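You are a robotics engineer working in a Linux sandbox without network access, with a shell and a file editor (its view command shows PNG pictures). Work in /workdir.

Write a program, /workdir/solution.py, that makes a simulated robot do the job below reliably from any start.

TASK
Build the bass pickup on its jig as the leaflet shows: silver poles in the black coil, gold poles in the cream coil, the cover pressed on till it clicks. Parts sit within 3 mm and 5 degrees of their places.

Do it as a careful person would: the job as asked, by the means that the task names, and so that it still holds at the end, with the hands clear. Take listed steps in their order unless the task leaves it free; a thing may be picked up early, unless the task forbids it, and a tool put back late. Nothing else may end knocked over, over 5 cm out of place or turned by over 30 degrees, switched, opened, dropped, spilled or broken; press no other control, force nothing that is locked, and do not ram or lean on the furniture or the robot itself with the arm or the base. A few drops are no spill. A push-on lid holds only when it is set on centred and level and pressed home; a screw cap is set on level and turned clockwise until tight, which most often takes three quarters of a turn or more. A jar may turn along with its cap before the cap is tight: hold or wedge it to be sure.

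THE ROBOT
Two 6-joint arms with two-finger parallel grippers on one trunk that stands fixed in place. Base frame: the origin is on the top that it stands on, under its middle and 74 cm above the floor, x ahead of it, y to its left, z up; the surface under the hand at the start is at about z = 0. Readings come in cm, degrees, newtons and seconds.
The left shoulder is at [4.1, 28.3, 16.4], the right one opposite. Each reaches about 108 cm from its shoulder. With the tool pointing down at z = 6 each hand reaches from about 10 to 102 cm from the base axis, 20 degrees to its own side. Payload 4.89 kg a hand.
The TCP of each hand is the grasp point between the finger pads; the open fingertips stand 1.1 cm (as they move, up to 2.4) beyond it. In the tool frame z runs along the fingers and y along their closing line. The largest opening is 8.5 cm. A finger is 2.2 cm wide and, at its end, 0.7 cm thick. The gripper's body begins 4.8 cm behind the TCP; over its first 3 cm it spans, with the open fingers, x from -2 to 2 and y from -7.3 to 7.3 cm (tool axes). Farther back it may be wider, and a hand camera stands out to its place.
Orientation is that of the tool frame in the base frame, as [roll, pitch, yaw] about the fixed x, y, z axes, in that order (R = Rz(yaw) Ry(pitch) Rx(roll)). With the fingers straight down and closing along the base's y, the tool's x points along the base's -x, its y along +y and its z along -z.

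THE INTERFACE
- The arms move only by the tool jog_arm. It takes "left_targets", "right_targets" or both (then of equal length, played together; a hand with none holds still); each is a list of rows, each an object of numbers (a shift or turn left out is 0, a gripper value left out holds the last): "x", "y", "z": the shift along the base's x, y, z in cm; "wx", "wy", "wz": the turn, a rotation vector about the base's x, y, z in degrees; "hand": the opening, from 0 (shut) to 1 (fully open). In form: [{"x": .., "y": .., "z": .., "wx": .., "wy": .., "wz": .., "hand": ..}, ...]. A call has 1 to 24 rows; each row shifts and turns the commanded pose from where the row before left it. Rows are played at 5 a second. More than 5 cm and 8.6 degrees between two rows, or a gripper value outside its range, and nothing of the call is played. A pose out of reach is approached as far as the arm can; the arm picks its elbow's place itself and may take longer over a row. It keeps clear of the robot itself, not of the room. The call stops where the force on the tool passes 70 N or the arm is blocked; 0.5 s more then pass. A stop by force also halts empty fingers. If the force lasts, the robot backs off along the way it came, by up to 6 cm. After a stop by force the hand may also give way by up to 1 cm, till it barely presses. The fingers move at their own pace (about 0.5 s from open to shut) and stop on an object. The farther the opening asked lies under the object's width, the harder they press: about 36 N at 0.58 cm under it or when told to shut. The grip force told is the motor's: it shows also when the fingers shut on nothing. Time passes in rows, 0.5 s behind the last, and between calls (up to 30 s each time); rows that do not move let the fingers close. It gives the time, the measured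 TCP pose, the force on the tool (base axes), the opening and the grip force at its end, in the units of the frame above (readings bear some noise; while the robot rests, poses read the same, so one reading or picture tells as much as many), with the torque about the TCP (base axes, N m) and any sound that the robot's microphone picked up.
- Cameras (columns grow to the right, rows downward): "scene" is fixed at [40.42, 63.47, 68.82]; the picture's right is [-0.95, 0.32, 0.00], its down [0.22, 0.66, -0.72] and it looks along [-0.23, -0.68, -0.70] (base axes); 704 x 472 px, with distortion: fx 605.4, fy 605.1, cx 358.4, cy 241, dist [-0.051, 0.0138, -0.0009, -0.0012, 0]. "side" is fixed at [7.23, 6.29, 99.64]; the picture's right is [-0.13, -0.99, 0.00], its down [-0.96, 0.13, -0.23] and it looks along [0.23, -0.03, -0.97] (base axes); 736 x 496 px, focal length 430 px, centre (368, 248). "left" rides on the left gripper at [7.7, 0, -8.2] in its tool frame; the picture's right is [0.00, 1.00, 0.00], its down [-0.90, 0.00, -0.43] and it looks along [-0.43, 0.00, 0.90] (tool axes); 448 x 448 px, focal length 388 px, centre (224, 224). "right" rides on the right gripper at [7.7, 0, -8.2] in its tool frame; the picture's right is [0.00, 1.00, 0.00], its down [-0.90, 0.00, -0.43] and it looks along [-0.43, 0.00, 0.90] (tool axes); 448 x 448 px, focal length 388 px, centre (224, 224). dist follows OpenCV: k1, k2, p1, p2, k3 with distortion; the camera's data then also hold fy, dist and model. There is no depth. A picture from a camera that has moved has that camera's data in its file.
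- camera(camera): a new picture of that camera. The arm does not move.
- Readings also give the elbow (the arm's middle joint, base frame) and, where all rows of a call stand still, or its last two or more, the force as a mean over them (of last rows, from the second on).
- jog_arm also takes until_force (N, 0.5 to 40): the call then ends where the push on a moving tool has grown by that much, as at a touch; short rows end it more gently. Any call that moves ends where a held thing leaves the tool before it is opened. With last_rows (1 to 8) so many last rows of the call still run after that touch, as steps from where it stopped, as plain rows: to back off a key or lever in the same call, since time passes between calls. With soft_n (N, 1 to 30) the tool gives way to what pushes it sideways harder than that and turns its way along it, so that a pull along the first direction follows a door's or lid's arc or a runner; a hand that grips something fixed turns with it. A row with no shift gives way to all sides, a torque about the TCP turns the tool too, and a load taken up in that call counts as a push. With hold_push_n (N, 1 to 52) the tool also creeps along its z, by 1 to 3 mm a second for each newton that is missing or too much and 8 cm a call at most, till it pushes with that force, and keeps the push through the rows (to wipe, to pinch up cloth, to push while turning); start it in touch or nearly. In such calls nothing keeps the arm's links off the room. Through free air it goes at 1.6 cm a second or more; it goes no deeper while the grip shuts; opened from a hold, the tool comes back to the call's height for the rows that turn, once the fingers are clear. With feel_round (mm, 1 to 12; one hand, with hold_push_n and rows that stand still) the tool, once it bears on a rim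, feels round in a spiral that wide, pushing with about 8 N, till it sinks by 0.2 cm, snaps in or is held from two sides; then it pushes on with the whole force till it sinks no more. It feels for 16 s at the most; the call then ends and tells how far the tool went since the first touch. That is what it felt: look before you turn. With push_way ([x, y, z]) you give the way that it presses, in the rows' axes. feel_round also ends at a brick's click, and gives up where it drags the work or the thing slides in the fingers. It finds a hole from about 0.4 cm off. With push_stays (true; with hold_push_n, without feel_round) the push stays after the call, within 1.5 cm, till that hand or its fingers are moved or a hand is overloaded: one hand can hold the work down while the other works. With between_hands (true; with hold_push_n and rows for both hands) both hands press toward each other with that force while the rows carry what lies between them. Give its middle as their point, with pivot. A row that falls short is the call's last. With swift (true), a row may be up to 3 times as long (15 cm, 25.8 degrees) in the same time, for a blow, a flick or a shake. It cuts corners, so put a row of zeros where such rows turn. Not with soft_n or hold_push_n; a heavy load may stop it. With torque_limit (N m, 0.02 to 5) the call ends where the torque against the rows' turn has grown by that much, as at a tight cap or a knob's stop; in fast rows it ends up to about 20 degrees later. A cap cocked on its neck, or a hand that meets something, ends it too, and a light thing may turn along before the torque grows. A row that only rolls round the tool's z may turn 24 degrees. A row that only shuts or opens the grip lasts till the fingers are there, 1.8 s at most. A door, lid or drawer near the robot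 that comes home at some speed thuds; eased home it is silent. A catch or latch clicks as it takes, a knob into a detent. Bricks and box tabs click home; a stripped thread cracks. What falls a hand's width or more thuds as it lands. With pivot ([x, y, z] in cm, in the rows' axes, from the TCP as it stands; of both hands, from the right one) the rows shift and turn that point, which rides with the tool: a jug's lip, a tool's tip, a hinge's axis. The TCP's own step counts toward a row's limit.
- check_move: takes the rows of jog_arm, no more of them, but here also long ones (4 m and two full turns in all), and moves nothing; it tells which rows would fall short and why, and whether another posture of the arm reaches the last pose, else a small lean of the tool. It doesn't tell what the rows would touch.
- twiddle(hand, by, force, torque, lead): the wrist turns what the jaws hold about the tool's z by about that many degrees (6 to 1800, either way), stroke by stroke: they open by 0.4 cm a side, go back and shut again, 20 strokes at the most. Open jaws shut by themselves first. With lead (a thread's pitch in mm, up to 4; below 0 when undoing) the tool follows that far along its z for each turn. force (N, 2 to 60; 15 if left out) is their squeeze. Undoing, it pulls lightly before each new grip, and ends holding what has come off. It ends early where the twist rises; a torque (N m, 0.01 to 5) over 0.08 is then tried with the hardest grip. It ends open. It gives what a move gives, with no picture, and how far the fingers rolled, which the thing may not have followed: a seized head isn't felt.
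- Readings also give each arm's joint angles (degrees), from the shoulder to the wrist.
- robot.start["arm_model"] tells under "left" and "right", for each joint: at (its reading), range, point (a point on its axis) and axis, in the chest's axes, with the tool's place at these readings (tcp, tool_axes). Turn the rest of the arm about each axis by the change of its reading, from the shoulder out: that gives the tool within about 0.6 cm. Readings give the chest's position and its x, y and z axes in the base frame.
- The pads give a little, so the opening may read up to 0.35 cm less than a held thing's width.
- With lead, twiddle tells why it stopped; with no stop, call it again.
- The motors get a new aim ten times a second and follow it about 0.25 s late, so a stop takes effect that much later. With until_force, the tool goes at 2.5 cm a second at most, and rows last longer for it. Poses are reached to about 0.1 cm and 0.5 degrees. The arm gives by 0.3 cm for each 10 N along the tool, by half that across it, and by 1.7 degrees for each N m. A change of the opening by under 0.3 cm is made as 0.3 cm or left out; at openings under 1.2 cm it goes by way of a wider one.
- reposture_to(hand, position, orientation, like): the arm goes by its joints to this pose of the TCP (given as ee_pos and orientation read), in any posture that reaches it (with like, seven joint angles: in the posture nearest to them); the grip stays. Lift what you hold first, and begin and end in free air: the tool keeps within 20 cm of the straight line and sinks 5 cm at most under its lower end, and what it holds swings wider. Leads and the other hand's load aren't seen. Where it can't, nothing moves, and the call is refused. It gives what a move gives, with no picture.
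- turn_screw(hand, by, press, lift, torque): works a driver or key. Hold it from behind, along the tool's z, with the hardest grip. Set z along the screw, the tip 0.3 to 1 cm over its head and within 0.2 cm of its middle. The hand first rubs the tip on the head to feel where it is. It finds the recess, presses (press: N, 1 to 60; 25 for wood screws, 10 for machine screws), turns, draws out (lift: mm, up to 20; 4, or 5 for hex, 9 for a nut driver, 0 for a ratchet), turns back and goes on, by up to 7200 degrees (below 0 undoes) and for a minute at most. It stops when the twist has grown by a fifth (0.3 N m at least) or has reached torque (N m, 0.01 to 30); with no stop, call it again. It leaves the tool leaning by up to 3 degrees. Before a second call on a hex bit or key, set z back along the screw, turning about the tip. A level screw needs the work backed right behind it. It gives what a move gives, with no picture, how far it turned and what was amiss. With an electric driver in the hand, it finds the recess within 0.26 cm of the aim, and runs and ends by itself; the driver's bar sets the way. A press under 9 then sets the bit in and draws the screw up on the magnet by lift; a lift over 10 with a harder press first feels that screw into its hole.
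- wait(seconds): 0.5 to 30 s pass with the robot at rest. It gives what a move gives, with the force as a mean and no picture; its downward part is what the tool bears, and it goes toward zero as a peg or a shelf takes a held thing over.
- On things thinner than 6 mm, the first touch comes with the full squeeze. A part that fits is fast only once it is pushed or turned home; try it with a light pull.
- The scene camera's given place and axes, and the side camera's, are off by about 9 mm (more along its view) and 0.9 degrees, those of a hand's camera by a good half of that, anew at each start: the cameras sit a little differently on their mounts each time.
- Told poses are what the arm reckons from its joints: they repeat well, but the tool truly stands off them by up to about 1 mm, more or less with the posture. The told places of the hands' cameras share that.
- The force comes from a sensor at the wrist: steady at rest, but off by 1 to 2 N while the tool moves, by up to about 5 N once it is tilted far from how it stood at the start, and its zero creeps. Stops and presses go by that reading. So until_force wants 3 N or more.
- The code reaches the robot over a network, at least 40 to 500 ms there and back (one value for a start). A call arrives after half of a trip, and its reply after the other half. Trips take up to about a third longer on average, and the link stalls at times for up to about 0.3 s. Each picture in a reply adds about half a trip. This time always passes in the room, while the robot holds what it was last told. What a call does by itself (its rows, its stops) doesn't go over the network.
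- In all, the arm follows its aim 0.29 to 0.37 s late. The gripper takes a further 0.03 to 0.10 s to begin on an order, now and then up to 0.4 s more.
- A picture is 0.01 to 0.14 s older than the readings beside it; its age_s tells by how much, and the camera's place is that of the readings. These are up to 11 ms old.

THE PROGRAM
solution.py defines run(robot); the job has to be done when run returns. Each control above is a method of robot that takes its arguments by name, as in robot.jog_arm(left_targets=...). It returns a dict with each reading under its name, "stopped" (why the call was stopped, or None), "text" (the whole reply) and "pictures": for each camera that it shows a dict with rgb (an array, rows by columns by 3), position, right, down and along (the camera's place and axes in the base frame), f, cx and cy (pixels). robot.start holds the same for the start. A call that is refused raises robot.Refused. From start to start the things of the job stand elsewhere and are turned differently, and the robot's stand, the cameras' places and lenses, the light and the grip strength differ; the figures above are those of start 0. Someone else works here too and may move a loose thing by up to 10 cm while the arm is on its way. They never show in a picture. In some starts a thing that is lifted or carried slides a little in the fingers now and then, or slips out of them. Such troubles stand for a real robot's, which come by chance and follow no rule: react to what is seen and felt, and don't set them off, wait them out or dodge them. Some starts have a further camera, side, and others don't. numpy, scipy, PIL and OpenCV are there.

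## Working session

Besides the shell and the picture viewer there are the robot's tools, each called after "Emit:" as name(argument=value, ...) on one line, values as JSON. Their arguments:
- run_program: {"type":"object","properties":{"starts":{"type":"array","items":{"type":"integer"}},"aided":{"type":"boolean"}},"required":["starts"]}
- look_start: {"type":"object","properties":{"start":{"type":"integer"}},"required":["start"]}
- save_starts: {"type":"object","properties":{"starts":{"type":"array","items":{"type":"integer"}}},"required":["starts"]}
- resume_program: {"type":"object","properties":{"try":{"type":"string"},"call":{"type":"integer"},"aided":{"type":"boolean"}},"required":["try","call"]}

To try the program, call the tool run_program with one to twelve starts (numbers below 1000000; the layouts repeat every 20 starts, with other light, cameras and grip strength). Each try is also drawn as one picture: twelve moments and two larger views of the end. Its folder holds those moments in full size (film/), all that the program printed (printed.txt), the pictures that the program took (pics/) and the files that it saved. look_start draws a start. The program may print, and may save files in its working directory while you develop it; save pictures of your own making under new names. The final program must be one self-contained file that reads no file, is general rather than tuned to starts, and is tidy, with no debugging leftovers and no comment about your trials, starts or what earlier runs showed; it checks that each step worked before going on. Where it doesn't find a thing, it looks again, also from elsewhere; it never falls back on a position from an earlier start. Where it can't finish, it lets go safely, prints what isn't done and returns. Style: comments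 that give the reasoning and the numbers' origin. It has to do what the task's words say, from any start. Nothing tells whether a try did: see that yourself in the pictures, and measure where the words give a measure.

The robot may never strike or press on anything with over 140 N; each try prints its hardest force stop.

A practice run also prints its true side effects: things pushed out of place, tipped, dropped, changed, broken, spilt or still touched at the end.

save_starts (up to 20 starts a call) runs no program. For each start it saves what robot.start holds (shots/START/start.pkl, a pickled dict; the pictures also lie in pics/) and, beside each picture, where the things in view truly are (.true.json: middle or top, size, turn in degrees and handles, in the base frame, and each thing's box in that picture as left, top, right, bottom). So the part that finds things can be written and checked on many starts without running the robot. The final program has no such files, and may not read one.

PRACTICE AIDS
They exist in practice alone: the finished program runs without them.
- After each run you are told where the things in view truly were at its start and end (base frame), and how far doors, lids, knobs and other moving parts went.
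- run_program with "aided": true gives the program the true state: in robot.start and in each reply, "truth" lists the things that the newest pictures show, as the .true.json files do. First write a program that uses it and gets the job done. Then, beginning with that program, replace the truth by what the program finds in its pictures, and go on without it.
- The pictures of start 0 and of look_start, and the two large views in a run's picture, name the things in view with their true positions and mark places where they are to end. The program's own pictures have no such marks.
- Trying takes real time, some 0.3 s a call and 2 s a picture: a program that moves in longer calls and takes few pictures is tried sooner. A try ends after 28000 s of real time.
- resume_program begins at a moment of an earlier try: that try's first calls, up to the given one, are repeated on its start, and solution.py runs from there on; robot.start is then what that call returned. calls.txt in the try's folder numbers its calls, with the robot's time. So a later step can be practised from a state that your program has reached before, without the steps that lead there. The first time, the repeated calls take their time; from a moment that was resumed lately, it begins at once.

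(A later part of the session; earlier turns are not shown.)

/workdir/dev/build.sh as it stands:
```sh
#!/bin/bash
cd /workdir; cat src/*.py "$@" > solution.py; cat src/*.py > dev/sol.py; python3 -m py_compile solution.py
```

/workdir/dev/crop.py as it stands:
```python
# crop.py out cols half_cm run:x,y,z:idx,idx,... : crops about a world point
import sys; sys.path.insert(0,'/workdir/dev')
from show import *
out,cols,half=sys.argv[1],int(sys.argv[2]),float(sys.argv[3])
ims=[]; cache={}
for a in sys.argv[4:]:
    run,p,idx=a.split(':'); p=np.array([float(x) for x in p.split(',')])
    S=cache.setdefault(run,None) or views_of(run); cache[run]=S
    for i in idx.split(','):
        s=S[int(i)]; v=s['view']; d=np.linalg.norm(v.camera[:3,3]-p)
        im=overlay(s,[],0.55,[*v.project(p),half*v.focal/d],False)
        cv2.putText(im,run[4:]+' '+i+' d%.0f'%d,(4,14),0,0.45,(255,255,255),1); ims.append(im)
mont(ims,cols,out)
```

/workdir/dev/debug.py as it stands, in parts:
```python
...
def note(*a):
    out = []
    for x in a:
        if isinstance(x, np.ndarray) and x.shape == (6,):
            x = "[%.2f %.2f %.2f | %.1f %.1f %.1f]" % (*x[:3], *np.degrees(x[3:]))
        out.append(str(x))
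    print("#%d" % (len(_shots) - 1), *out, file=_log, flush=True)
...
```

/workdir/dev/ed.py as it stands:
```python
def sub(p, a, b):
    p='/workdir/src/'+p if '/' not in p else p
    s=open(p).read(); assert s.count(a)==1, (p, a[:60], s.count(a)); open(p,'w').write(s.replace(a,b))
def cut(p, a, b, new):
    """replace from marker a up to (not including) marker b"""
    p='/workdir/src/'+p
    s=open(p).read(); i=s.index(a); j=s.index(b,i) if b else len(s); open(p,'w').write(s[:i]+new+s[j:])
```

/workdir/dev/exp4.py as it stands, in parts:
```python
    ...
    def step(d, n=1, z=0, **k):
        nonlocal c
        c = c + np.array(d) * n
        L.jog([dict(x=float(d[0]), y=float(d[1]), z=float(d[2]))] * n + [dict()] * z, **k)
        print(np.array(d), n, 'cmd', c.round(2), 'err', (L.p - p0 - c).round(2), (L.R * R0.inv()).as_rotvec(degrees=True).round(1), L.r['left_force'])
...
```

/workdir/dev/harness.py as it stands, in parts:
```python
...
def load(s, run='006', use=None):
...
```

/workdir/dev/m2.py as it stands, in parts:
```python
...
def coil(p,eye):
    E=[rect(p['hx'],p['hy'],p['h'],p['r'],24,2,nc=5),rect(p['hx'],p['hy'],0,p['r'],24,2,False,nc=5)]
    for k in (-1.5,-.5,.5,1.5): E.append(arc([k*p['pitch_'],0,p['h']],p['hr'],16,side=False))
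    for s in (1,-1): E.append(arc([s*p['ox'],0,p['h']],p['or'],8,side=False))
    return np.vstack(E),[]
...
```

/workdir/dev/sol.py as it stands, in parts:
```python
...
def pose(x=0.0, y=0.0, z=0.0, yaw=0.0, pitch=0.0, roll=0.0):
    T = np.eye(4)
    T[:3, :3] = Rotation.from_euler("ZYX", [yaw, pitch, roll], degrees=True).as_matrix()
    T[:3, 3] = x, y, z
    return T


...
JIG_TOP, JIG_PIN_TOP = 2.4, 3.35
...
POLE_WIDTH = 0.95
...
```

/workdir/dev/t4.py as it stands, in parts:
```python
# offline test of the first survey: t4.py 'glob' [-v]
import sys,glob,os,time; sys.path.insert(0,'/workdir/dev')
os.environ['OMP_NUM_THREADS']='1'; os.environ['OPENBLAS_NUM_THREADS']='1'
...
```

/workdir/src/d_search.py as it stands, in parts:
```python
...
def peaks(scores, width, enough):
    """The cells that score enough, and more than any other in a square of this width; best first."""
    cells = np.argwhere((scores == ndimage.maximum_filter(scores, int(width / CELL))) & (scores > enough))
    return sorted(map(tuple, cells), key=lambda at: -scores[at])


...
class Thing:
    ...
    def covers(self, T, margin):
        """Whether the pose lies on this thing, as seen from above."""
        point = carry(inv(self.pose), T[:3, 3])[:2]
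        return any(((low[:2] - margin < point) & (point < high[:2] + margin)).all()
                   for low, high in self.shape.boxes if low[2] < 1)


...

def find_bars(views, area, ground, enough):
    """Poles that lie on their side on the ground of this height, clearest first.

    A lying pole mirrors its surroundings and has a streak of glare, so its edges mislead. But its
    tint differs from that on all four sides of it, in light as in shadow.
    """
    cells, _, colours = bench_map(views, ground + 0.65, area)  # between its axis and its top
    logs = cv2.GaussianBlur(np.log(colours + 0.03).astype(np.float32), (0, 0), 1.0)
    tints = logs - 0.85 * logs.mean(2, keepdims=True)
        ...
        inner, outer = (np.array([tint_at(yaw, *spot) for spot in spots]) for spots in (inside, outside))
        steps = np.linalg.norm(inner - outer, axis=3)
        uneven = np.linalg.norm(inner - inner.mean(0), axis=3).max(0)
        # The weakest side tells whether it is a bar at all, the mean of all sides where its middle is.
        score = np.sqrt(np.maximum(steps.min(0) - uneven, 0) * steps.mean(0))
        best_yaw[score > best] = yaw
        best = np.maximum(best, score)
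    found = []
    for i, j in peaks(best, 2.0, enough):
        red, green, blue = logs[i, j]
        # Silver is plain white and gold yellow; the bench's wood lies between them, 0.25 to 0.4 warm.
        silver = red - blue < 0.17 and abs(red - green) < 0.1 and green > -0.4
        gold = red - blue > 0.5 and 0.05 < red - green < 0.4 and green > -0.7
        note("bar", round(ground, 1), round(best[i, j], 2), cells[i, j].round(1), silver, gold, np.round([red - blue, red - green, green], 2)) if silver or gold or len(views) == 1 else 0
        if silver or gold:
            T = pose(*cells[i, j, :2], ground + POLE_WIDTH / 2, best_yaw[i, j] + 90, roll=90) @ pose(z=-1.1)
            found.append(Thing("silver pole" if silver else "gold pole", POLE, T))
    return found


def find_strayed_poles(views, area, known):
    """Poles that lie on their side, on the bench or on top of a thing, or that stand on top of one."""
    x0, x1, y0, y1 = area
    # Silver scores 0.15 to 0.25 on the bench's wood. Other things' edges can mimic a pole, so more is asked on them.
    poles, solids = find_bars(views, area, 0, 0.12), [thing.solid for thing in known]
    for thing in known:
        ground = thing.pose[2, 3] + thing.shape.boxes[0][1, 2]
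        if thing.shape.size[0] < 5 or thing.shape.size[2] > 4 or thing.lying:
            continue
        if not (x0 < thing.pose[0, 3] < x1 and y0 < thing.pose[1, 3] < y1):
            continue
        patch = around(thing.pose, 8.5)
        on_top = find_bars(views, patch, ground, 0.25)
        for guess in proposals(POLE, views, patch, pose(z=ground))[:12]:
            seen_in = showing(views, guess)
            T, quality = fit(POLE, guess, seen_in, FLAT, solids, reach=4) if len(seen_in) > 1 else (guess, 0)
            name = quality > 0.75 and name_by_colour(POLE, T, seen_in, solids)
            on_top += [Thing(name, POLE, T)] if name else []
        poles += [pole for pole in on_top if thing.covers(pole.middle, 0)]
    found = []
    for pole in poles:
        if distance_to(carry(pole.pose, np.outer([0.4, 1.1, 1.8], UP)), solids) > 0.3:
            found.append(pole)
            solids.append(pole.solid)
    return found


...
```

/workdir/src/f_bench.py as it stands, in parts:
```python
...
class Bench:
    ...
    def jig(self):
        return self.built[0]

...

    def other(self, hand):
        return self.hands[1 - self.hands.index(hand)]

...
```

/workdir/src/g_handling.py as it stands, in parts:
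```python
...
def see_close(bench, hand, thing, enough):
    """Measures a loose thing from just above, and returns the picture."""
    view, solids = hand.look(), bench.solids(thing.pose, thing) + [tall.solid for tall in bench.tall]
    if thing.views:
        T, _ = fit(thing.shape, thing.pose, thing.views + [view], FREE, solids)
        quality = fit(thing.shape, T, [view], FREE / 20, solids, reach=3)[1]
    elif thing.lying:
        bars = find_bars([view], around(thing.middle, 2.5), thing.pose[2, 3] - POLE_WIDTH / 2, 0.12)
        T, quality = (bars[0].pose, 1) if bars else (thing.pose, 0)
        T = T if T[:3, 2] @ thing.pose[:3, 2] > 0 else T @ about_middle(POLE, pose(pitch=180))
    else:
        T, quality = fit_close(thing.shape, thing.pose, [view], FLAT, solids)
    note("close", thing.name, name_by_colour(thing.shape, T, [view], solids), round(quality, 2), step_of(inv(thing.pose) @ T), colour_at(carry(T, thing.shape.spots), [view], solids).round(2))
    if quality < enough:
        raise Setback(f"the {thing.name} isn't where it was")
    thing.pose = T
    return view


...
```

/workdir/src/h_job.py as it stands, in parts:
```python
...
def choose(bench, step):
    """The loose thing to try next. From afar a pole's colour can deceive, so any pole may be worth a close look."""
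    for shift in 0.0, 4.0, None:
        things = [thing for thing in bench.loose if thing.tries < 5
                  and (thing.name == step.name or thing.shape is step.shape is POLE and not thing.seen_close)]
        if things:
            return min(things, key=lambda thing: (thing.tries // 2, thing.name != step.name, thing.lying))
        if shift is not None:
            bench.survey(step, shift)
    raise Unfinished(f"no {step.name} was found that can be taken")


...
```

```bash
cd /workdir; cat > /tmp/t.py <<'E'
import pickle
S=pickle.load(open('/workdir/runs/015_start10/shots.pkl','rb'))
names={}
for i,s in enumerate(S):
    for t in s['truth'] or []:
        names.setdefault(t.get('name'),t)
for n,t in names.items(): print(n,t)
E
python3 /tmp/t.py | cut -c1-250; python3 dev/crop.py /tmp/a.png 5 14 015_start10:18,28,0.5:0,1,20,21,26,27,28,186,187,188,190,197,198,199,200,204; grep -n "^#19[6-9]\|^#20[0-5]" runs/015_start10/moves.txt | cut -c1-200
```

```text
base plate {'name': 'base plate', 'centre': [16.0, 30.1, 1.9], 'size': [12.6, 5.5, 1.5], 'yaw': 142.0, 'tilt': 11, 'foot_top_z': [-0.2, 3.9]}
bar magnet {'name': 'bar magnet', 'centre': [33.5, 25.3, 1.3], 'size': [6.4, 1.2, 0.6], 'yaw': -109.0, 'tilt': 0, 'foot_top_z': [1.0, 1.6]}
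black coil {'name': 'black coil', 'centre': [22.0, 5.2, 0.7], 'size': [9.2, 2.3, 1.3], 'yaw': -56.0, 'tilt': 0, 'foot_top_z': [0.0, 1.3]}
silver pole piece {'name': 'silver pole piece', 'centre': [19.2, -1.5, 1.1], 'size': [1.0, 1.0, 2.2], 'yaw': -66.0, 'tilt': 0, 'foot_top_z': [0.0, 2.2]}
cream coil {'name': 'cream coil', 'centre': [43.7, 16.9, 0.7], 'size': [9.2, 2.3, 1.3], 'yaw': -135.0, 'tilt': 0, 'foot_top_z': [0.0, 1.3]}
gold pole piece {'name': 'gold pole piece', 'centre': [13.4, 8.4, 1.1], 'size': [1.0, 1.0, 2.2], 'yaw': 74.0, 'tilt': 0, 'foot_top_z': [0.0, 2.2]}
bass cover {'name': 'bass cover', 'centre': [43.3, -24.7, 1.1], 'size': [9.9, 5.4, 2.2], 'yaw': 95.0, 'tilt': 0, 'foot_top_z': [0.0, 2.2]}
magnet rest {'name': 'magnet rest', 'centre': [33.5, 25.3, 0.5], 'size': [5.0, 2.6, 1.0], 'yaw': -109.0, 'tilt': 0, 'foot_top_z': [0.0, 1.0]}
switch tip {'name': 'switch tip', 'centre': [39.3, 46.5, 1.6], 'size': [1.1, 1.1, 1.6], 'yaw': -90.0, 'tilt': 0, 'foot_top_z': [0.8, 2.4]}
knurled nut {'name': 'knurled nut', 'centre': [35.3, 46.5, 1.8], 'size': [1.4, 1.4, 0.6], 'yaw': -90.0, 'tilt': 0, 'foot_top_z': [1.5, 2.1]}
plate rest {'name': 'plate rest', 'centre': [18.0, 25.2, 0.7], 'size': [6.6, 3.6, 1.4], 'yaw': -99.0, 'tilt': 0, 'foot_top_z': [0.0, 1.4]}
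leaflet {'name': 'leaflet', 'centre': [61.0, 9.1, 13.3], 'size': [42.0, 19.3, 26.5], 'yaw': -85.0, 'tilt': 0, 'foot_top_z': [0.0, 26.5]}
pole rack {'name': 'pole rack', 'centre': [28.3, -9.5, 0.7], 'size': [13.4, 7.2, 1.3], 'yaw': -90.0, 'tilt': 0, 'foot_top_z': [0.0, 1.3]}
control knob {'name': 'control knob', 'centre': [47.8, 55.3, 1.0], 'size': [2.3, 2.3, 2.0], 'yaw': -90.0, 'tilt': 0, 'foot_top_z': [0.0, 2.0]}
thumb nut {'name': 'thumb nut', 'centre': [25.6, -69.0, 15.8], 'size': [2.5, 2.5, 1.6], 'yaw': -90.0, 'tilt': 0, 'foot_top_z': [15.0, 16.6]}
valve cage {'name': 'valve cage', 'centre': [25.6, -69.0, 10.4], 'size': [12.0, 5.4, 9.2], 'yaw': -90.0, 'tilt': 0, 'foot_top_z': [5.8, 15.0]}
new valve {'name': 'new valve', 'centre': [25.6, -72.6, 9.3], 'size': [3.2, 3.2, 9.1], 'yaw': -90.0, 'tilt': 0, 'foot_top_z': [4.7, 13.8]}
702:#196 t2245.3 r 26 {} at [ 47.93 -43.1   33.94] yaw -20 tw 1/-0 off [-0.06 -0.08 -0.06] [0.3 0.1 0.3] gap 8.52 F [-0.7 -0.1  1. ] None []
703:#196 t2249.8 l 16 {} at [19.73 20.55  8.62] yaw 132 tw 157/157 off [-0.01 -0.05  0.02] [-0.2 -0.1 -0.2] gap 3.64 F [-1.1  0.8  0.4] None []
704:#197 t2251.7 l 2 {} at [19.74 20.42  5.13] yaw 132 tw 157/158 off [ 0.   -0.08  0.03] [-0.2 -0.1 -0.3] gap 3.64 F [-1.   0.7  0.6] None []
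705:#197 t2255.5 l 14 {'until_force': 5} at [19.71 20.43  2.65] yaw 132 tw 158/158 off [-0.03 -0.07  0.05] [-0.2 -0.1 -0.2] gap 3.64 F [-1.6  0.7  0.9] None []
706:#197 t2256.8 l 1 {} at [19.71 20.43  2.65] yaw 132 tw 158/158 off [-0.03 -0.07  0.05] [-0.2 -0.1 -0.2] gap 0.92 F [-1.6  0.6  1.7] None []
707:#197 t2259.1 l 6 {} at [19.73 20.47  8.58] yaw 132 tw 157/157 off [-0.01 -0.03 -0.02] [-0.2 -0.1 -0.2] gap 0.92 F [-1.5  0.6  0.3] None []
708:#197 t2262.8 l 11 {} at [21.41 16.33  3.78] yaw 72 tw 104/104 off [-0.06 -0.05 -0.01] [-0.1  0.   0.1] gap 0.92 F [-2.2  0.6  0.3] None []
709:#197 t2265.2 l 8 {'until_force': 5} at [21.44 16.35  2.66] yaw 72 tw 104/104 off [-0.03 -0.03  0.27] [-0.1  0.   0.1] gap 0.92 F [-1.7  0.3  1.2] stopped in row 8 (left hand): the force on the too
710:#197 t2266.5 l 1 {} at [21.43 16.35  2.66] yaw 72 tw 104/104 off [-0.04 -0.03  0.  ] [-0.1  0.   0.1] gap 2.07 F [-2.4  0.5  0.6] None []
711:#197 t2268.7 l 6 {} at [21.43 16.37  7.14] yaw 72 tw 104/104 off [-0.04 -0.01 -0.02] [-0.1  0.   0.1] gap 2.07 F [-1.   0.8 -0.1] None []
712:#197 t2269.9 l 1 {} at [21.42 16.38  7.14] yaw 72 tw 104/104 off [-0.05 -0.   -0.02] [-0.1  0.   0.1] gap 2.6 F [-1.1  0.6 -0.2] None []
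713:#197 t2272.1 l 6 {} at [21.42 16.36 11.6 ] yaw 72 tw 104/104 off [-0.05 -0.02 -0.06] [-0.1  0.   0.1] gap 2.6 F [-0.9  0.8  0. ] None []
714:#197 t2273.6 l 1 {} at [21.42 16.35 11.59] yaw 72 tw 104/104 off [-0.05 -0.03 -0.07] [-0.1  0.   0.1] gap 8.52 F [-0.9  0.5  0. ] None []
715:#197 t2275.9 l 5 {} at [20.66 16.77 19.56] yaw 80 tw 101/101 off [-0.1  -0.05 -0.01] [-0.1 -0.1 -0.1] gap 8.52 F [-1.4 -0.1  0. ] None []
716:#198 t2280.7 l 15 {} at [19.87 18.37 19.54] yaw -20 tw 8/8 off [-0.01  0.01 -0.03] [ 0.   0.1 -0. ] gap 8.52 F [-0.8  0.6 -0.1] None []
717:#199 t2285.2 l 14 {} at [21.33 19.05 19.5 ] yaw -110 tw -72/-71 off [-0.03 -0.   -0.07] [0.  0.1 0.2] gap 8.52 F [-1.3  0.8  0.5] None []
718:#200 t2300.5 r 25 {} at [ -9.4  -81.17  33.94] yaw -130 tw 0/-0 off [-0.08 -0.06 -0.06] [-0.  -0.2  0.3] gap 8.52 F [-0.6 -0.3  1. ] None []
783:#200 t2329.9 l 21 {} at [ -5.16 -30.27   8.6 ] yaw -90 tw -2/-2 off [-0.06  0.01 -0.03] [ 0.1 -0.1  0.1] gap 2.12 F [-1.6  0.4  0.1] None []
784:#201 t2332.0 l 1 {} at [ -5.13 -30.27   8.6 ] yaw -90 tw -2/-2 off [-0.03  0.01 -0.03] [ 0.1 -0.   0.1] gap 2.6 F [-1.6  0.5  0.2] None []
785:#201 t2334.1 l 6 {} at [ -5.13 -29.11  12.95] yaw -90 tw -2/-2 off [-0.03  0.01 -0.03] [ 0.1 -0.   0.1] gap 2.6 F [-1.7 -0.3  0. ] None []
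786:#201 t2335.7 l 1 {} at [ -5.13 -29.11  12.93] yaw -90 tw -2/-2 off [-0.03  0.01 -0.05] [ 0.1 -0.   0.1] gap 8.52 F [-2.  -0.3  0. ] None []
787:#201 t2340.0 l 15 {} at [ -6.23 -32.42  19.57] yaw -20 tw 66/65 off [-0.04 -0.01 -0.  ] [-0.1  0.1  0.1] gap 8.52 F [-1.4  1.2 -0.2] None []
788:#202 t2344.5 l 14 {} at [ -4.75 -31.73  19.54] yaw -110 tw -20/-20 off [-0.05 -0.01 -0.03] [ 0.3 -0.3  0.1] gap 8.52 F [-1.6  0.3 -0.1] None []
789:#203 t2348.0 l 9 {} at [ -4.   -32.61  19.54] yaw -170 tw -79/-78 off [-0.04 -0.   -0.03] [ 0.2 -0.1  0.1] gap 8.52 F [-1.6  0.3  0.3] None []
870:#204 t2392.2 l 28 {} at [47.97 43.03 33.99] yaw 20 tw -0/-0 off [-0.02  0.01 -0.01] [-0.1  0.2 -0.1] gap 8.52 F [-1.7  0.1 -0.1] None []
871:#204 t2399.3 l 26 {} at [-9.32 81.05 33.94] yaw 130 tw -0/-0 off [ 0.   -0.06 -0.06] [-0.2 -0.2 -0.1] gap 8.52 F [-1.1  0.7  0.7] None []
872:#204 t2406.3 r 25 {} at [ 47.95 -43.04  33.91] yaw -20 tw 0/-0 off [-0.04 -0.02 -0.09] [0.4 0.3 0.2] gap 8.52 F [-0.3 -0.7  1.5] None []
873:#204 t2411.7 r 20 {} at [21.5  17.    8.54] yaw 72 tw 10/-10 off [-0.09 -0.02 -0.09] [-0.2 -0.   0.4] gap 2.19 F [-0.6 -0.7  1.2] None []
874:#205 t2413.6 r 2 {} at [21.58 16.93  5.08] yaw 72 tw 10/-10 off [-0.11 -0.09 -0.05] [-0.2 -0.   0.4] gap 2.19 F [-0.5 -0.1  1.6] None []
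875:#205 t2417.3 r 14 {'until_force': 5} at [21.61 16.94  2.57] yaw 72 tw 10/-10 off [-0.08 -0.08 -0.06] [-0.2 -0.   0.4] gap 2.19 F [-0.6 -0.4  1.6] None []
876:#205 t2418.7 r 1 {} at [21.61 16.94  2.56] yaw 72 tw 10/-10 off [-0.08 -0.08 -0.07] [-0.2 -0.   0.4] gap 0.92 F [-0.3 -0.5  1.7] None []
877:#205 t2420.9 r 6 {} at [21.6  16.91  8.6 ] yaw 72 tw 10/-10 off [-0.09 -0.11 -0.03] [-0.2 -0.   0.4] gap 0.92 F [-0.7 -0.7  0.6] None []
878:#205 t2424.3 r 11 {} at [31.88 -0.07 11.95] yaw 90 tw 69/-61 off [-0.12 -0.07 -0.05] [-0.1  0.1  0.5] gap 0.92 F [-0.8  1.2  1. ] None []
879:#205 t2431.5 l 26 {} at [47.91 42.96 33.97] yaw 20 tw 0/0 off [-0.08 -0.06 -0.03] [0.1 0.1 0.2] gap 8.52 F [-1.8  0.3  0.3] None []
880:#205 t2437.2 l 22 {} at [31.98  7.92 16.96] yaw -90 tw -82/-79 off [-0.02 -0.   -0.02] [0.  0.  0.4] gap 2.19 F [-2.   0.7  0.6] None []
881:#205 t2438.9 l 2 {} at [31.97  5.75 14.84] yaw -90 tw -78/-74 off [-0.03 -0.05 -0.02] [0.1 0.  0. ] gap 2.19 F [-2.4 -0.1  0.1] None []
882:#205 t2442.1 l 11 {'until_force': 5} at [31.96  4.39 13.45] yaw -90 tw -76/-70 off [-0.04 -0.    0.  ] [ 0.1  0.  -0.1] gap 2.19 F [-2.4  0.4  1.1] None []
883:#205 t2443.5 l 1 {} at [31.93  4.38 13.45] yaw -90 tw -76/-70 off [-0.07 -0.01  0.  ] [ 0.1  0.1 -0.2] gap 0.92 F [-4.2  0.3  0.8] None []
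884:#205 t2444.8 r 1 {} at [31.97 -0.09 11.93] yaw 90 tw 69/-61 off [-0.03 -0.09 -0.07] [-0.2  0.1  0.4] gap 2.07 F [-0.8  1.4  1.3] None []
885:#205 t2447.0 r 6 {} at [31.88 -3.23 15.13] yaw 90 tw 74/-68 off [-0.12 -0.05 -0.05] [-0.2  0.1  0.4] gap 2.07 F [-0.3  1.8  1. ] None []
886:#205 t2454.7 r 22 {} at [ 47.93 -43.06  33.9 ] yaw -20 tw 0/-0 off [-0.06 -0.04 -0.1 ] [0.3 0.3 0.3] gap 2.07 F [-0.7 -0.2  1. ] None []
887:#205 t2457.8 l 9 {} at [39.04  2.98  5.17] yaw -90 tw -55/-55 off [-0.05 -0.02 -0.03] [0.3 0.1 0.1] gap 0.92 F [-1.2  1.   0.1] None []
888:#205 t2460.2 l 8 {'until_force': 5} at [39.05  2.94  4.  ] yaw -90 tw -55/-55 off [-0.04 -0.06  0.2 ] [0.3 0.1 0.1] gap 0.92 F [-1.6  1.1  1.1] stopped in row 8 (left hand): the force on the tool 
889:#205 t2461.6 l 1 {} at [39.05  2.94  4.  ] yaw -90 tw -55/-55 off [-0.04 -0.06  0.  ] [0.3 0.1 0.1] gap 2.07 F [-1.5  1.1  0.9] None []
890:#205 t2463.7 l 6 {} at [39.07  3.01  8.49] yaw -90 tw -55/-55 off [-0.06  0.03 -0.01] [0.3 0.1 0.1] gap 2.07 F [-1.1  0.5  0. ] None []
891:#205 t2465.7 l 1 {} at [39.07  3.    8.49] yaw -90 tw -55/-55 off [-0.06  0.02 -0.01] [0.3 0.1 0.1] gap 8.52 F [-1.5  0.6  0.1] None []
892:#205 t2472.9 l 25 {} at [38.78  1.76 19.62] yaw 80 tw 110/111 off [ 0.02 -0.06  0.05] [-0.2 -0.2 -0.2] gap 8.52 F [-1.9  0.4 -0.4] None []
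```

View /tmp/a.png

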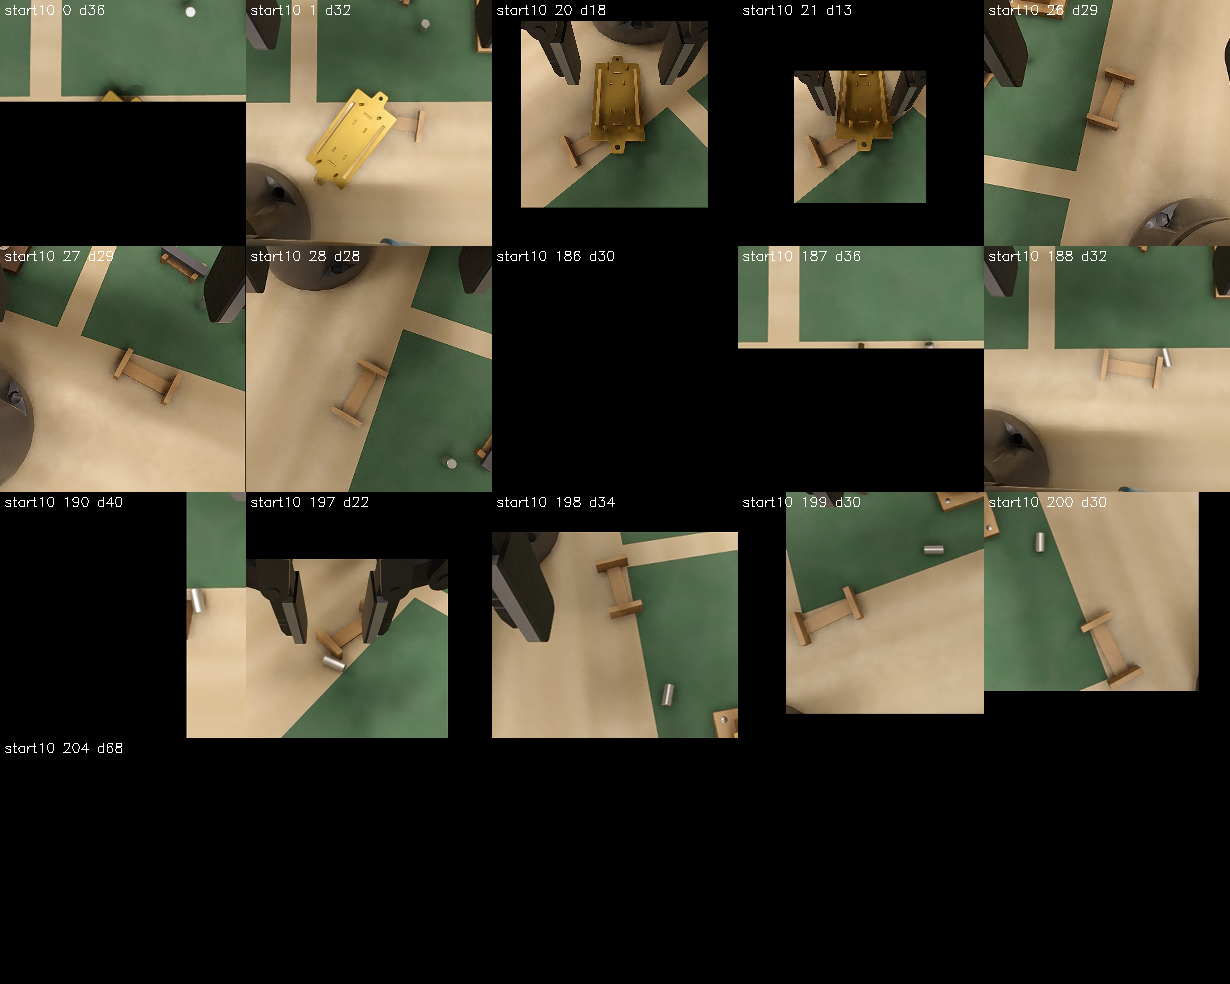

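```bash
cd /workdir; cp -r src dev/src_v4; cat > /tmp/e.py <<'E'
import sys; sys.path.insert(0,'/workdir/dev')
from ed import *
f='/workdir/src/d_search.py'
sub(f,'def find_bars(views, area, ground, enough):','def find_bars(views, area, ground):')
cut(f,'    for i, j in peaks(best, 2.0, enough):','            T = pose(*cells[i, j, :2], ground','''    for i, j in peaks(best, 2.0, 0.12):  # the faintest is silver on the bench's wood, at 0.15 to 0.25
        red, green, blue = logs[i, j]
        # Silver is plain white and gold yellow; the bench's wood lies between them, 0.25 to 0.4 warm.
        silver = red - blue < 0.17 and abs(red - green) < 0.1 and green > -0.4
        gold = red - blue > 0.5 and 0.05 < red - green < 0.4 and green > -0.7
        # A thing's own edges can mimic a bar: one on top must be twice as clear, or whiter than the cream coil.
        if (silver or gold) and (ground < 0.1 or best[i, j] > 0.25 or red - blue < 0.03):
''')
sub(f,'''    # Silver scores 0.15 to 0.25 on the bench's wood. Other things' edges can mimic a pole, so more is asked on them.
    poles, solids = find_bars(views, area, 0, 0.12),''','''    poles, solids = find_bars(views, area, 0),''')
sub(f,'find_bars(views, patch, ground, 0.25)','find_bars(views, patch, ground)')
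f='/workdir/src/g_handling.py'
sub(f,'thing.pose[2, 3] - POLE_WIDTH / 2, 0.12)','thing.pose[2, 3] - POLE_WIDTH / 2)')
f='/workdir/src/h_job.py'
sub(f,'''            return min(things, key=lambda thing: (thing.tries // 2, thing.name != step.name, thing.lying))''',
'''            # One that has fallen onto the work goes first: it is in the others' way.
            return min(things, key=lambda thing: (thing.tries // 2, not bench.on_the_work(thing),
                                                  thing.name != step.name, thing.lying))''')
f='/workdir/src/f_bench.py'
sub(f,'''    def other(self, hand):''','''    def on_the_work(self, thing):
        return thing.pose[2, 3] > JIG_TOP and self.jig.covers(thing.middle, 0)

    def other(self, hand):''')
E
python3 /tmp/e.py; cat dev/ed.py; sed -n '/^def find_bars/,/^def about_middle/p' src/d_search.py | tail -48; cat dev/t10.py
```

```text
def sub(p, a, b):
    p='/workdir/src/'+p if '/' not in p else p
    s=open(p).read(); assert s.count(a)==1, (p, a[:60], s.count(a)); open(p,'w').write(s.replace(a,b))
def cut(p, a, b, new):
    """replace from marker a up to (not including) marker b"""
    p='/workdir/src/'+p
    s=open(p).read(); i=s.index(a); j=s.index(b,i) if b else len(s); open(p,'w').write(s[:i]+new+s[j:])
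        inner, outer = (np.array([tint_at(yaw, *spot) for spot in spots]) for spots in (inside, outside))
        steps = np.linalg.norm(inner - outer, axis=3)
        uneven = np.linalg.norm(inner - inner.mean(0), axis=3).max(0)
        # The weakest side tells whether it is a bar at all, the mean of all sides where its middle is.
        score = np.sqrt(np.maximum(steps.min(0) - uneven, 0) * steps.mean(0))
        best_yaw[score > best] = yaw
        best = np.maximum(best, score)
    found = []
    for i, j in peaks(best, 2.0, enough):
        red, green, blue = logs[i, j]
        # Silver is plain white and gold yellow; the bench's wood lies between them, 0.25 to 0.4 warm.
        silver = red - blue < 0.17 and abs(red - green) < 0.1 and green > -0.4
        gold = red - blue > 0.5 and 0.05 < red - green < 0.4 and green > -0.7
        note("bar", round(ground, 1), round(best[i, j], 2), cells[i, j].round(1), silver, gold, np.round([red - blue, red - green, green], 2)) if silver or gold or len(views) == 1 else 0
        if silver or gold:
            T = pose(*cells[i, j, :2], ground + POLE_WIDTH / 2, best_yaw[i, j] + 90, roll=90) @ pose(z=-1.1)
            found.append(Thing("silver pole" if silver else "gold pole", POLE, T))
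    return found


def find_strayed_poles(views, area, known):
    """Poles that lie on their side, on the bench or on top of a thing, or that stand on top of one."""
    x0, x1, y0, y1 = area
    # Silver scores 0.15 to 0.25 on the bench's wood. Other things' edges can mimic a pole, so more is asked on them.
    poles, solids = find_bars(views, area, 0, 0.12), [thing.solid for thing in known]
    for thing in known:
        ground = thing.pose[2, 3] + thing.shape.boxes[0][1, 2]
        if thing.shape.size[0] < 5 or thing.shape.size[2] > 4 or thing.lying:
            continue
        if not (x0 < thing.pose[0, 3] < x1 and y0 < thing.pose[1, 3] < y1):
            continue
        patch = around(thing.pose, 8.5)
        on_top = find_bars(views, patch, ground, 0.25)
        for guess in proposals(POLE, views, patch, pose(z=ground))[:12]:
            seen_in = showing(views, guess)
            T, quality = fit(POLE, guess, seen_in, FLAT, solids, reach=4) if len(seen_in) > 1 else (guess, 0)
            name = quality > 0.75 and name_by_colour(POLE, T, seen_in, solids)
            on_top += [Thing(name, POLE, T)] if name else []
        poles += [pole for pole in on_top if thing.covers(pole.middle, 0)]
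    found = []
    for pole in poles:
        if distance_to(carry(pole.pose, np.outer([0.4, 1.1, 1.8], UP)), solids) > 0.3:
            found.append(pole)
            solids.append(pole.solid)
    return found


def about_middle(shape, T):
# strayed poles: every group of far views, with the known things taken from the truth
from t4 import *
import pickle
SH={'pole piece':('POLE',1.1),'bar magnet':('MAGNET',.3),'coil':('COIL',.65),'base plate':('PLATE',.8),'bass cover':('COVER',1.1),'magnet rest':('MAGNET_REST',.5),'plate rest':('PLATE_REST',.7),'pole rack':('RACK',.65)}
def one(run):
    S=views_of(run); groups=[]; n0=int(open(f'/workdir/runs/{run}/notes.txt').readline().split()[0][1:])+1
    cache=f'/tmp/fixed_{run}.pkl'
    if not os.path.exists(cache):
        _,views,truth,jig=survey_of(run); l=find_leaflet(views,(-6,60,-40,40))
        pickle.dump((jig,l and (l.pose,l.shape.boxes)),open(cache,'wb'))
    jig,l=pickle.load(open(cache,'rb')); b=B(jig)
    fixed=b.tall+b.built+([Thing('l',Shape(l[1]),l[0])] if l else [])+[Thing('b',ARM_BASE,pose(4.1,28.3*s)) for s in SIGNS]
    last=-9
    for i,s in enumerate(S):
        if i>=n0 and s['view'].camera[2,3]>24.5:
            if i!=last+1: groups.append([])
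            groups[-1].append(i); last=i
    out=[]
    groups=[h for g in groups for h in ([g] if len(g)<=3 else [g[:3],g[3:13]] if len(g)%10==3 else [g[:10]])]
    for g in groups[:int(os.environ.get('N',7))]:
        vs=[S[i]['view'] for i in g]
        T={}
        for i in g:
            for t in S[i]['truth'] or []: T[t['name'],round(t['centre'][0]),round(t['centre'][1])]=t
        known=list(fixed); lying=[]
        for t in T.values():
            for k,(sh,h) in SH.items():
                if k in t['name']:
                    if sh=='POLE' and (45<t.get('tilt',0)<135 or 1.5<t['centre'][2]<3.4): lying.append(np.array(t['centre']))
                    else: known.append(Thing(k,getattr(sol,sh),pose(*t['centre'][:2],t['centre'][2]-h,t['yaw'])))
        v=vs[0]; c=v.camera[:3,3]+v.camera[:3,2]*(-v.camera[2,3]/v.camera[2,2])
        area=around(pose(*c),14) if len(vs)<=3 else b.area
        log=[]; sol.note=lambda *a:log.append(a); t0=time.time()
        f=find_strayed_poles(vs,area,known)
        mid=lambda t:carry(t.pose,[0,0,1.1])
        miss=[l.tolist() for l in lying if area[0]+2<l[0]<area[1]-2 and area[2]+2<l[1]<area[3]-2 and not any(np.linalg.norm(mid(t)-l)<.5 for t in f)]
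        gh=[(t.name,mid(t).round(1).tolist(),t.lying) for t in f if not any(np.linalg.norm(mid(t)-l)<.5 for l in lying)]
        if lying or gh: out.append('%s #%d %dv %.0fs n%d %s %s'%(run,g[0],len(vs),time.time()-t0,len(f)-len(gh),'MISSED %s'%miss if miss else '',gh or ''))
    return '\n'.join(out)
if __name__=='__main__':
    runs=sorted(p.split('/')[-2] for pat in sys.argv[1:] for p in glob.glob('/workdir/runs/'+pat+'/shots.pkl'))
    with mp.Pool(2) as P:
        for r in P.imap(one,runs):
            if r: print(r)Traceback (most recent call last):
  File "/tmp/e.py", line 5, in <module>
    cut(f,'    for i, j in peaks(best, 2.0, enough):','            T = pose(*cells[i, j, :2], ground','''    for i, j in peaks(best, 2.0, 0.12):  # the faintest is silver on the bench's wood, at 0.15 to 0.25
    ~~~^^^^^^^^^^^^^^^^^^^^^^^^^^^^^^^^^^^^^^^^^^^^^^^^^^^^^^^^^^^^^^^^^^^^^^^^^^^^^^^^^^^^^^^^^^^^^^^^^^^^^^^^^^^^^^^^^^^^^^^^^^^^^^^^^^^^^^^^^^^^^^^^^^^^^^^^^^^^^^^^^^^^^^^^^^^^^^^^^^^^^^^^^^^^^^^^^^^^^^^^
            red, green, blue = logs[i, j]
            ^^^^^^^^^^^^^^^^^^^^^^^^^^^^^
    ...<4 lines>...
            if (silver or gold) and (ground < 0.1 or best[i, j] > 0.25 or red - blue < 0.03):
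            ^^^^^^^^^^^^^^^^^^^^^^^^^^^^^^^^^^^^^^^^^^^^^^^^^^^^^^^^^^^^^^^^^^^^^^^^^^^^^^^^^
    ''')
    ^^^^
  File "/workdir/dev/ed.py", line 7, in cut
    s=open(p).read(); i=s.index(a); j=s.index(b,i) if b else len(s); open(p,'w').write(s[:i]+new+s[j:])
      ~~~~^^^
FileNotFoundError: [Errno 2] No such file or directory: '/workdir/src//workdir/src/d_search.py'
```

```bash
cd /workdir; sed -i "s#^sub(f,'def find_bars(views, area, ground, enough):.*##; s#^f='/workdir/src/\(.*\)'#f='\1'#" /tmp/e.py; python3 /tmp/e.py; cat > dev/final.sh <<'E'
#!/bin/bash
# the final file: the source without its note(...) lines
cd /workdir; cat src/*.py | grep -v '^ *note(' > solution.py; python3 -m py_compile solution.py; grep -n "note" solution.py; awk 'length>120{print FILENAME": "FNR": "length}' solution.py; python3 -m pyflakes solution.py 2>/dev/null; wc -l solution.py
E
bash dev/build.sh dev/debug.py; cd dev; time N=12 python3 t10.py '015_*' 2>&1 | cut -c1-330
```

```text
015_start10 #51 3v 5s n1  
015_start10 #57 3v 6s n2  
015_start10 #61 3v 1s n0  
015_start10 #68 3v 5s n2  
015_start10 #75 3v 5s n2  
015_start10 #80 3v 6s n2 MISSED [[26.3, 8.6, 2.1]] 
015_start10 #87 3v 5s n2  
015_start10 #94 3v 6s n2  
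015_start10 #101 3v 6s n2  
015_start10 #108 3v 5s n2  
015_start10 #115 3v 6s n2  
015_start11 #57 3v 7s n1  
015_start11 #61 3v 1s n0  
015_start11 #65 3v 7s n1  
015_start11 #75 3v 7s n1  
015_start11 #79 3v 7s n1  
015_start11 #96 3v 7s n1  
015_start12 #50 3v 5s n1  
015_start12 #55 3v 4s n2  
015_start12 #61 3v 5s n2  
015_start12 #65 3v 6s n1  [('gold pole', [27.3, 3.6, 1.4], np.True_), ('gold pole', [27.5, 7.9, 1.4], np.True_), ('silver pole', [26.1, 5.1, 5.0], np.True_)]
015_start12 #69 3v 5s n2  
015_start12 #73 3v 6s n1  
015_start12 #77 3v 6s n0  
015_start12 #85 3v 6s n0  
015_start13 #56 3v 5s n1  
015_start13 #61 3v 6s n2  
015_start13 #69 3v 7s n2  
015_start13 #73 3v 7s n1  
015_start13 #81 3v 6s n1  [('gold pole', [32.9, 18.6, 1.5], np.True_)]
015_start18 #56 3v 3s n1  
015_start18 #61 3v 6s n0  
015_start18 #66 3v 7s n1  
015_start18 #72 3v 7s n2  [('gold pole', [23.7, 17.4, 1.5], np.True_)]
015_start18 #79 3v 6s n1  
015_start18 #86 3v 7s n1  
015_start18 #91 3v 7s n1  
015_start18 #96 3v 7s n1  [('silver pole', [29.8, -14.6, 2.6], np.True_)]
015_start18 #101 3v 7s n1  
015_start18 #108 3v 7s n2  
015_start3 #53 3v 6s n1  
015_start3 #61 3v 1s n0  
015_start3 #65 3v 6s n1  
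015_start3 #78 3v 7s n1  
015_start3 #84 3v 5s n2  
015_start3 #96 3v 6s n2  
015_start3 #100 3v 7s n2  
015_start3 #104 3v 7s n0  
015_start6 #50 3v 5s n1  
015_start6 #62 3v 5s n1  
015_start6 #71 3v 7s n1  
015_start6 #75 3v 7s n1  [('silver pole', [26.9, 8.6, 5.0], np.True_)]
015_start8 #45 3v 5s n1  
015_start8 #54 3v 5s n1  
015_start8 #59 3v 5s n3  
015_start8 #63 3v 5s n2  
015_start8 #67 3v 6s n2  
015_start8 #75 3v 5s n2  
015_start8 #79 3v 6s n1  
real	4m5.705s
user	7m46.402s
sys	0m4.431s
```

```bash
cd /workdir; python3 dev/crop.py /tmp/a.png 6 6 015_start6:26.9,8.6,5:75,76,77 015_start12:26.1,5.1,5:65,66,67
```

```text
(no output)
```

View /tmp/a.png

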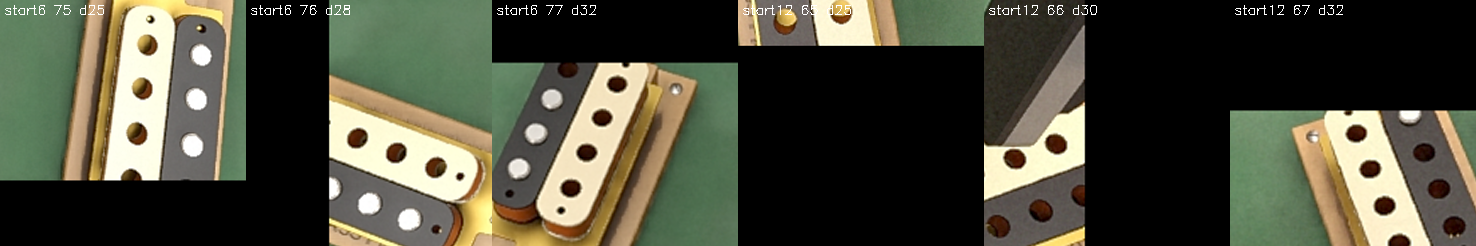

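```bash
cd /workdir; cat > /tmp/e.py <<'E'
import sys; sys.path.insert(0,'/workdir/dev')
from ed import *
sub('h_job.py','''(thing.tries // 2, not bench.on_the_work(thing),
                                                  thing.name != step.name, thing.lying))''','''(thing.tries // 2, thing.name != step.name,
                                                  not bench.on_the_work(thing), thing.lying))''')
E
python3 /tmp/e.py; bash dev/build.sh dev/debug.py
```

```text
(no output)
```

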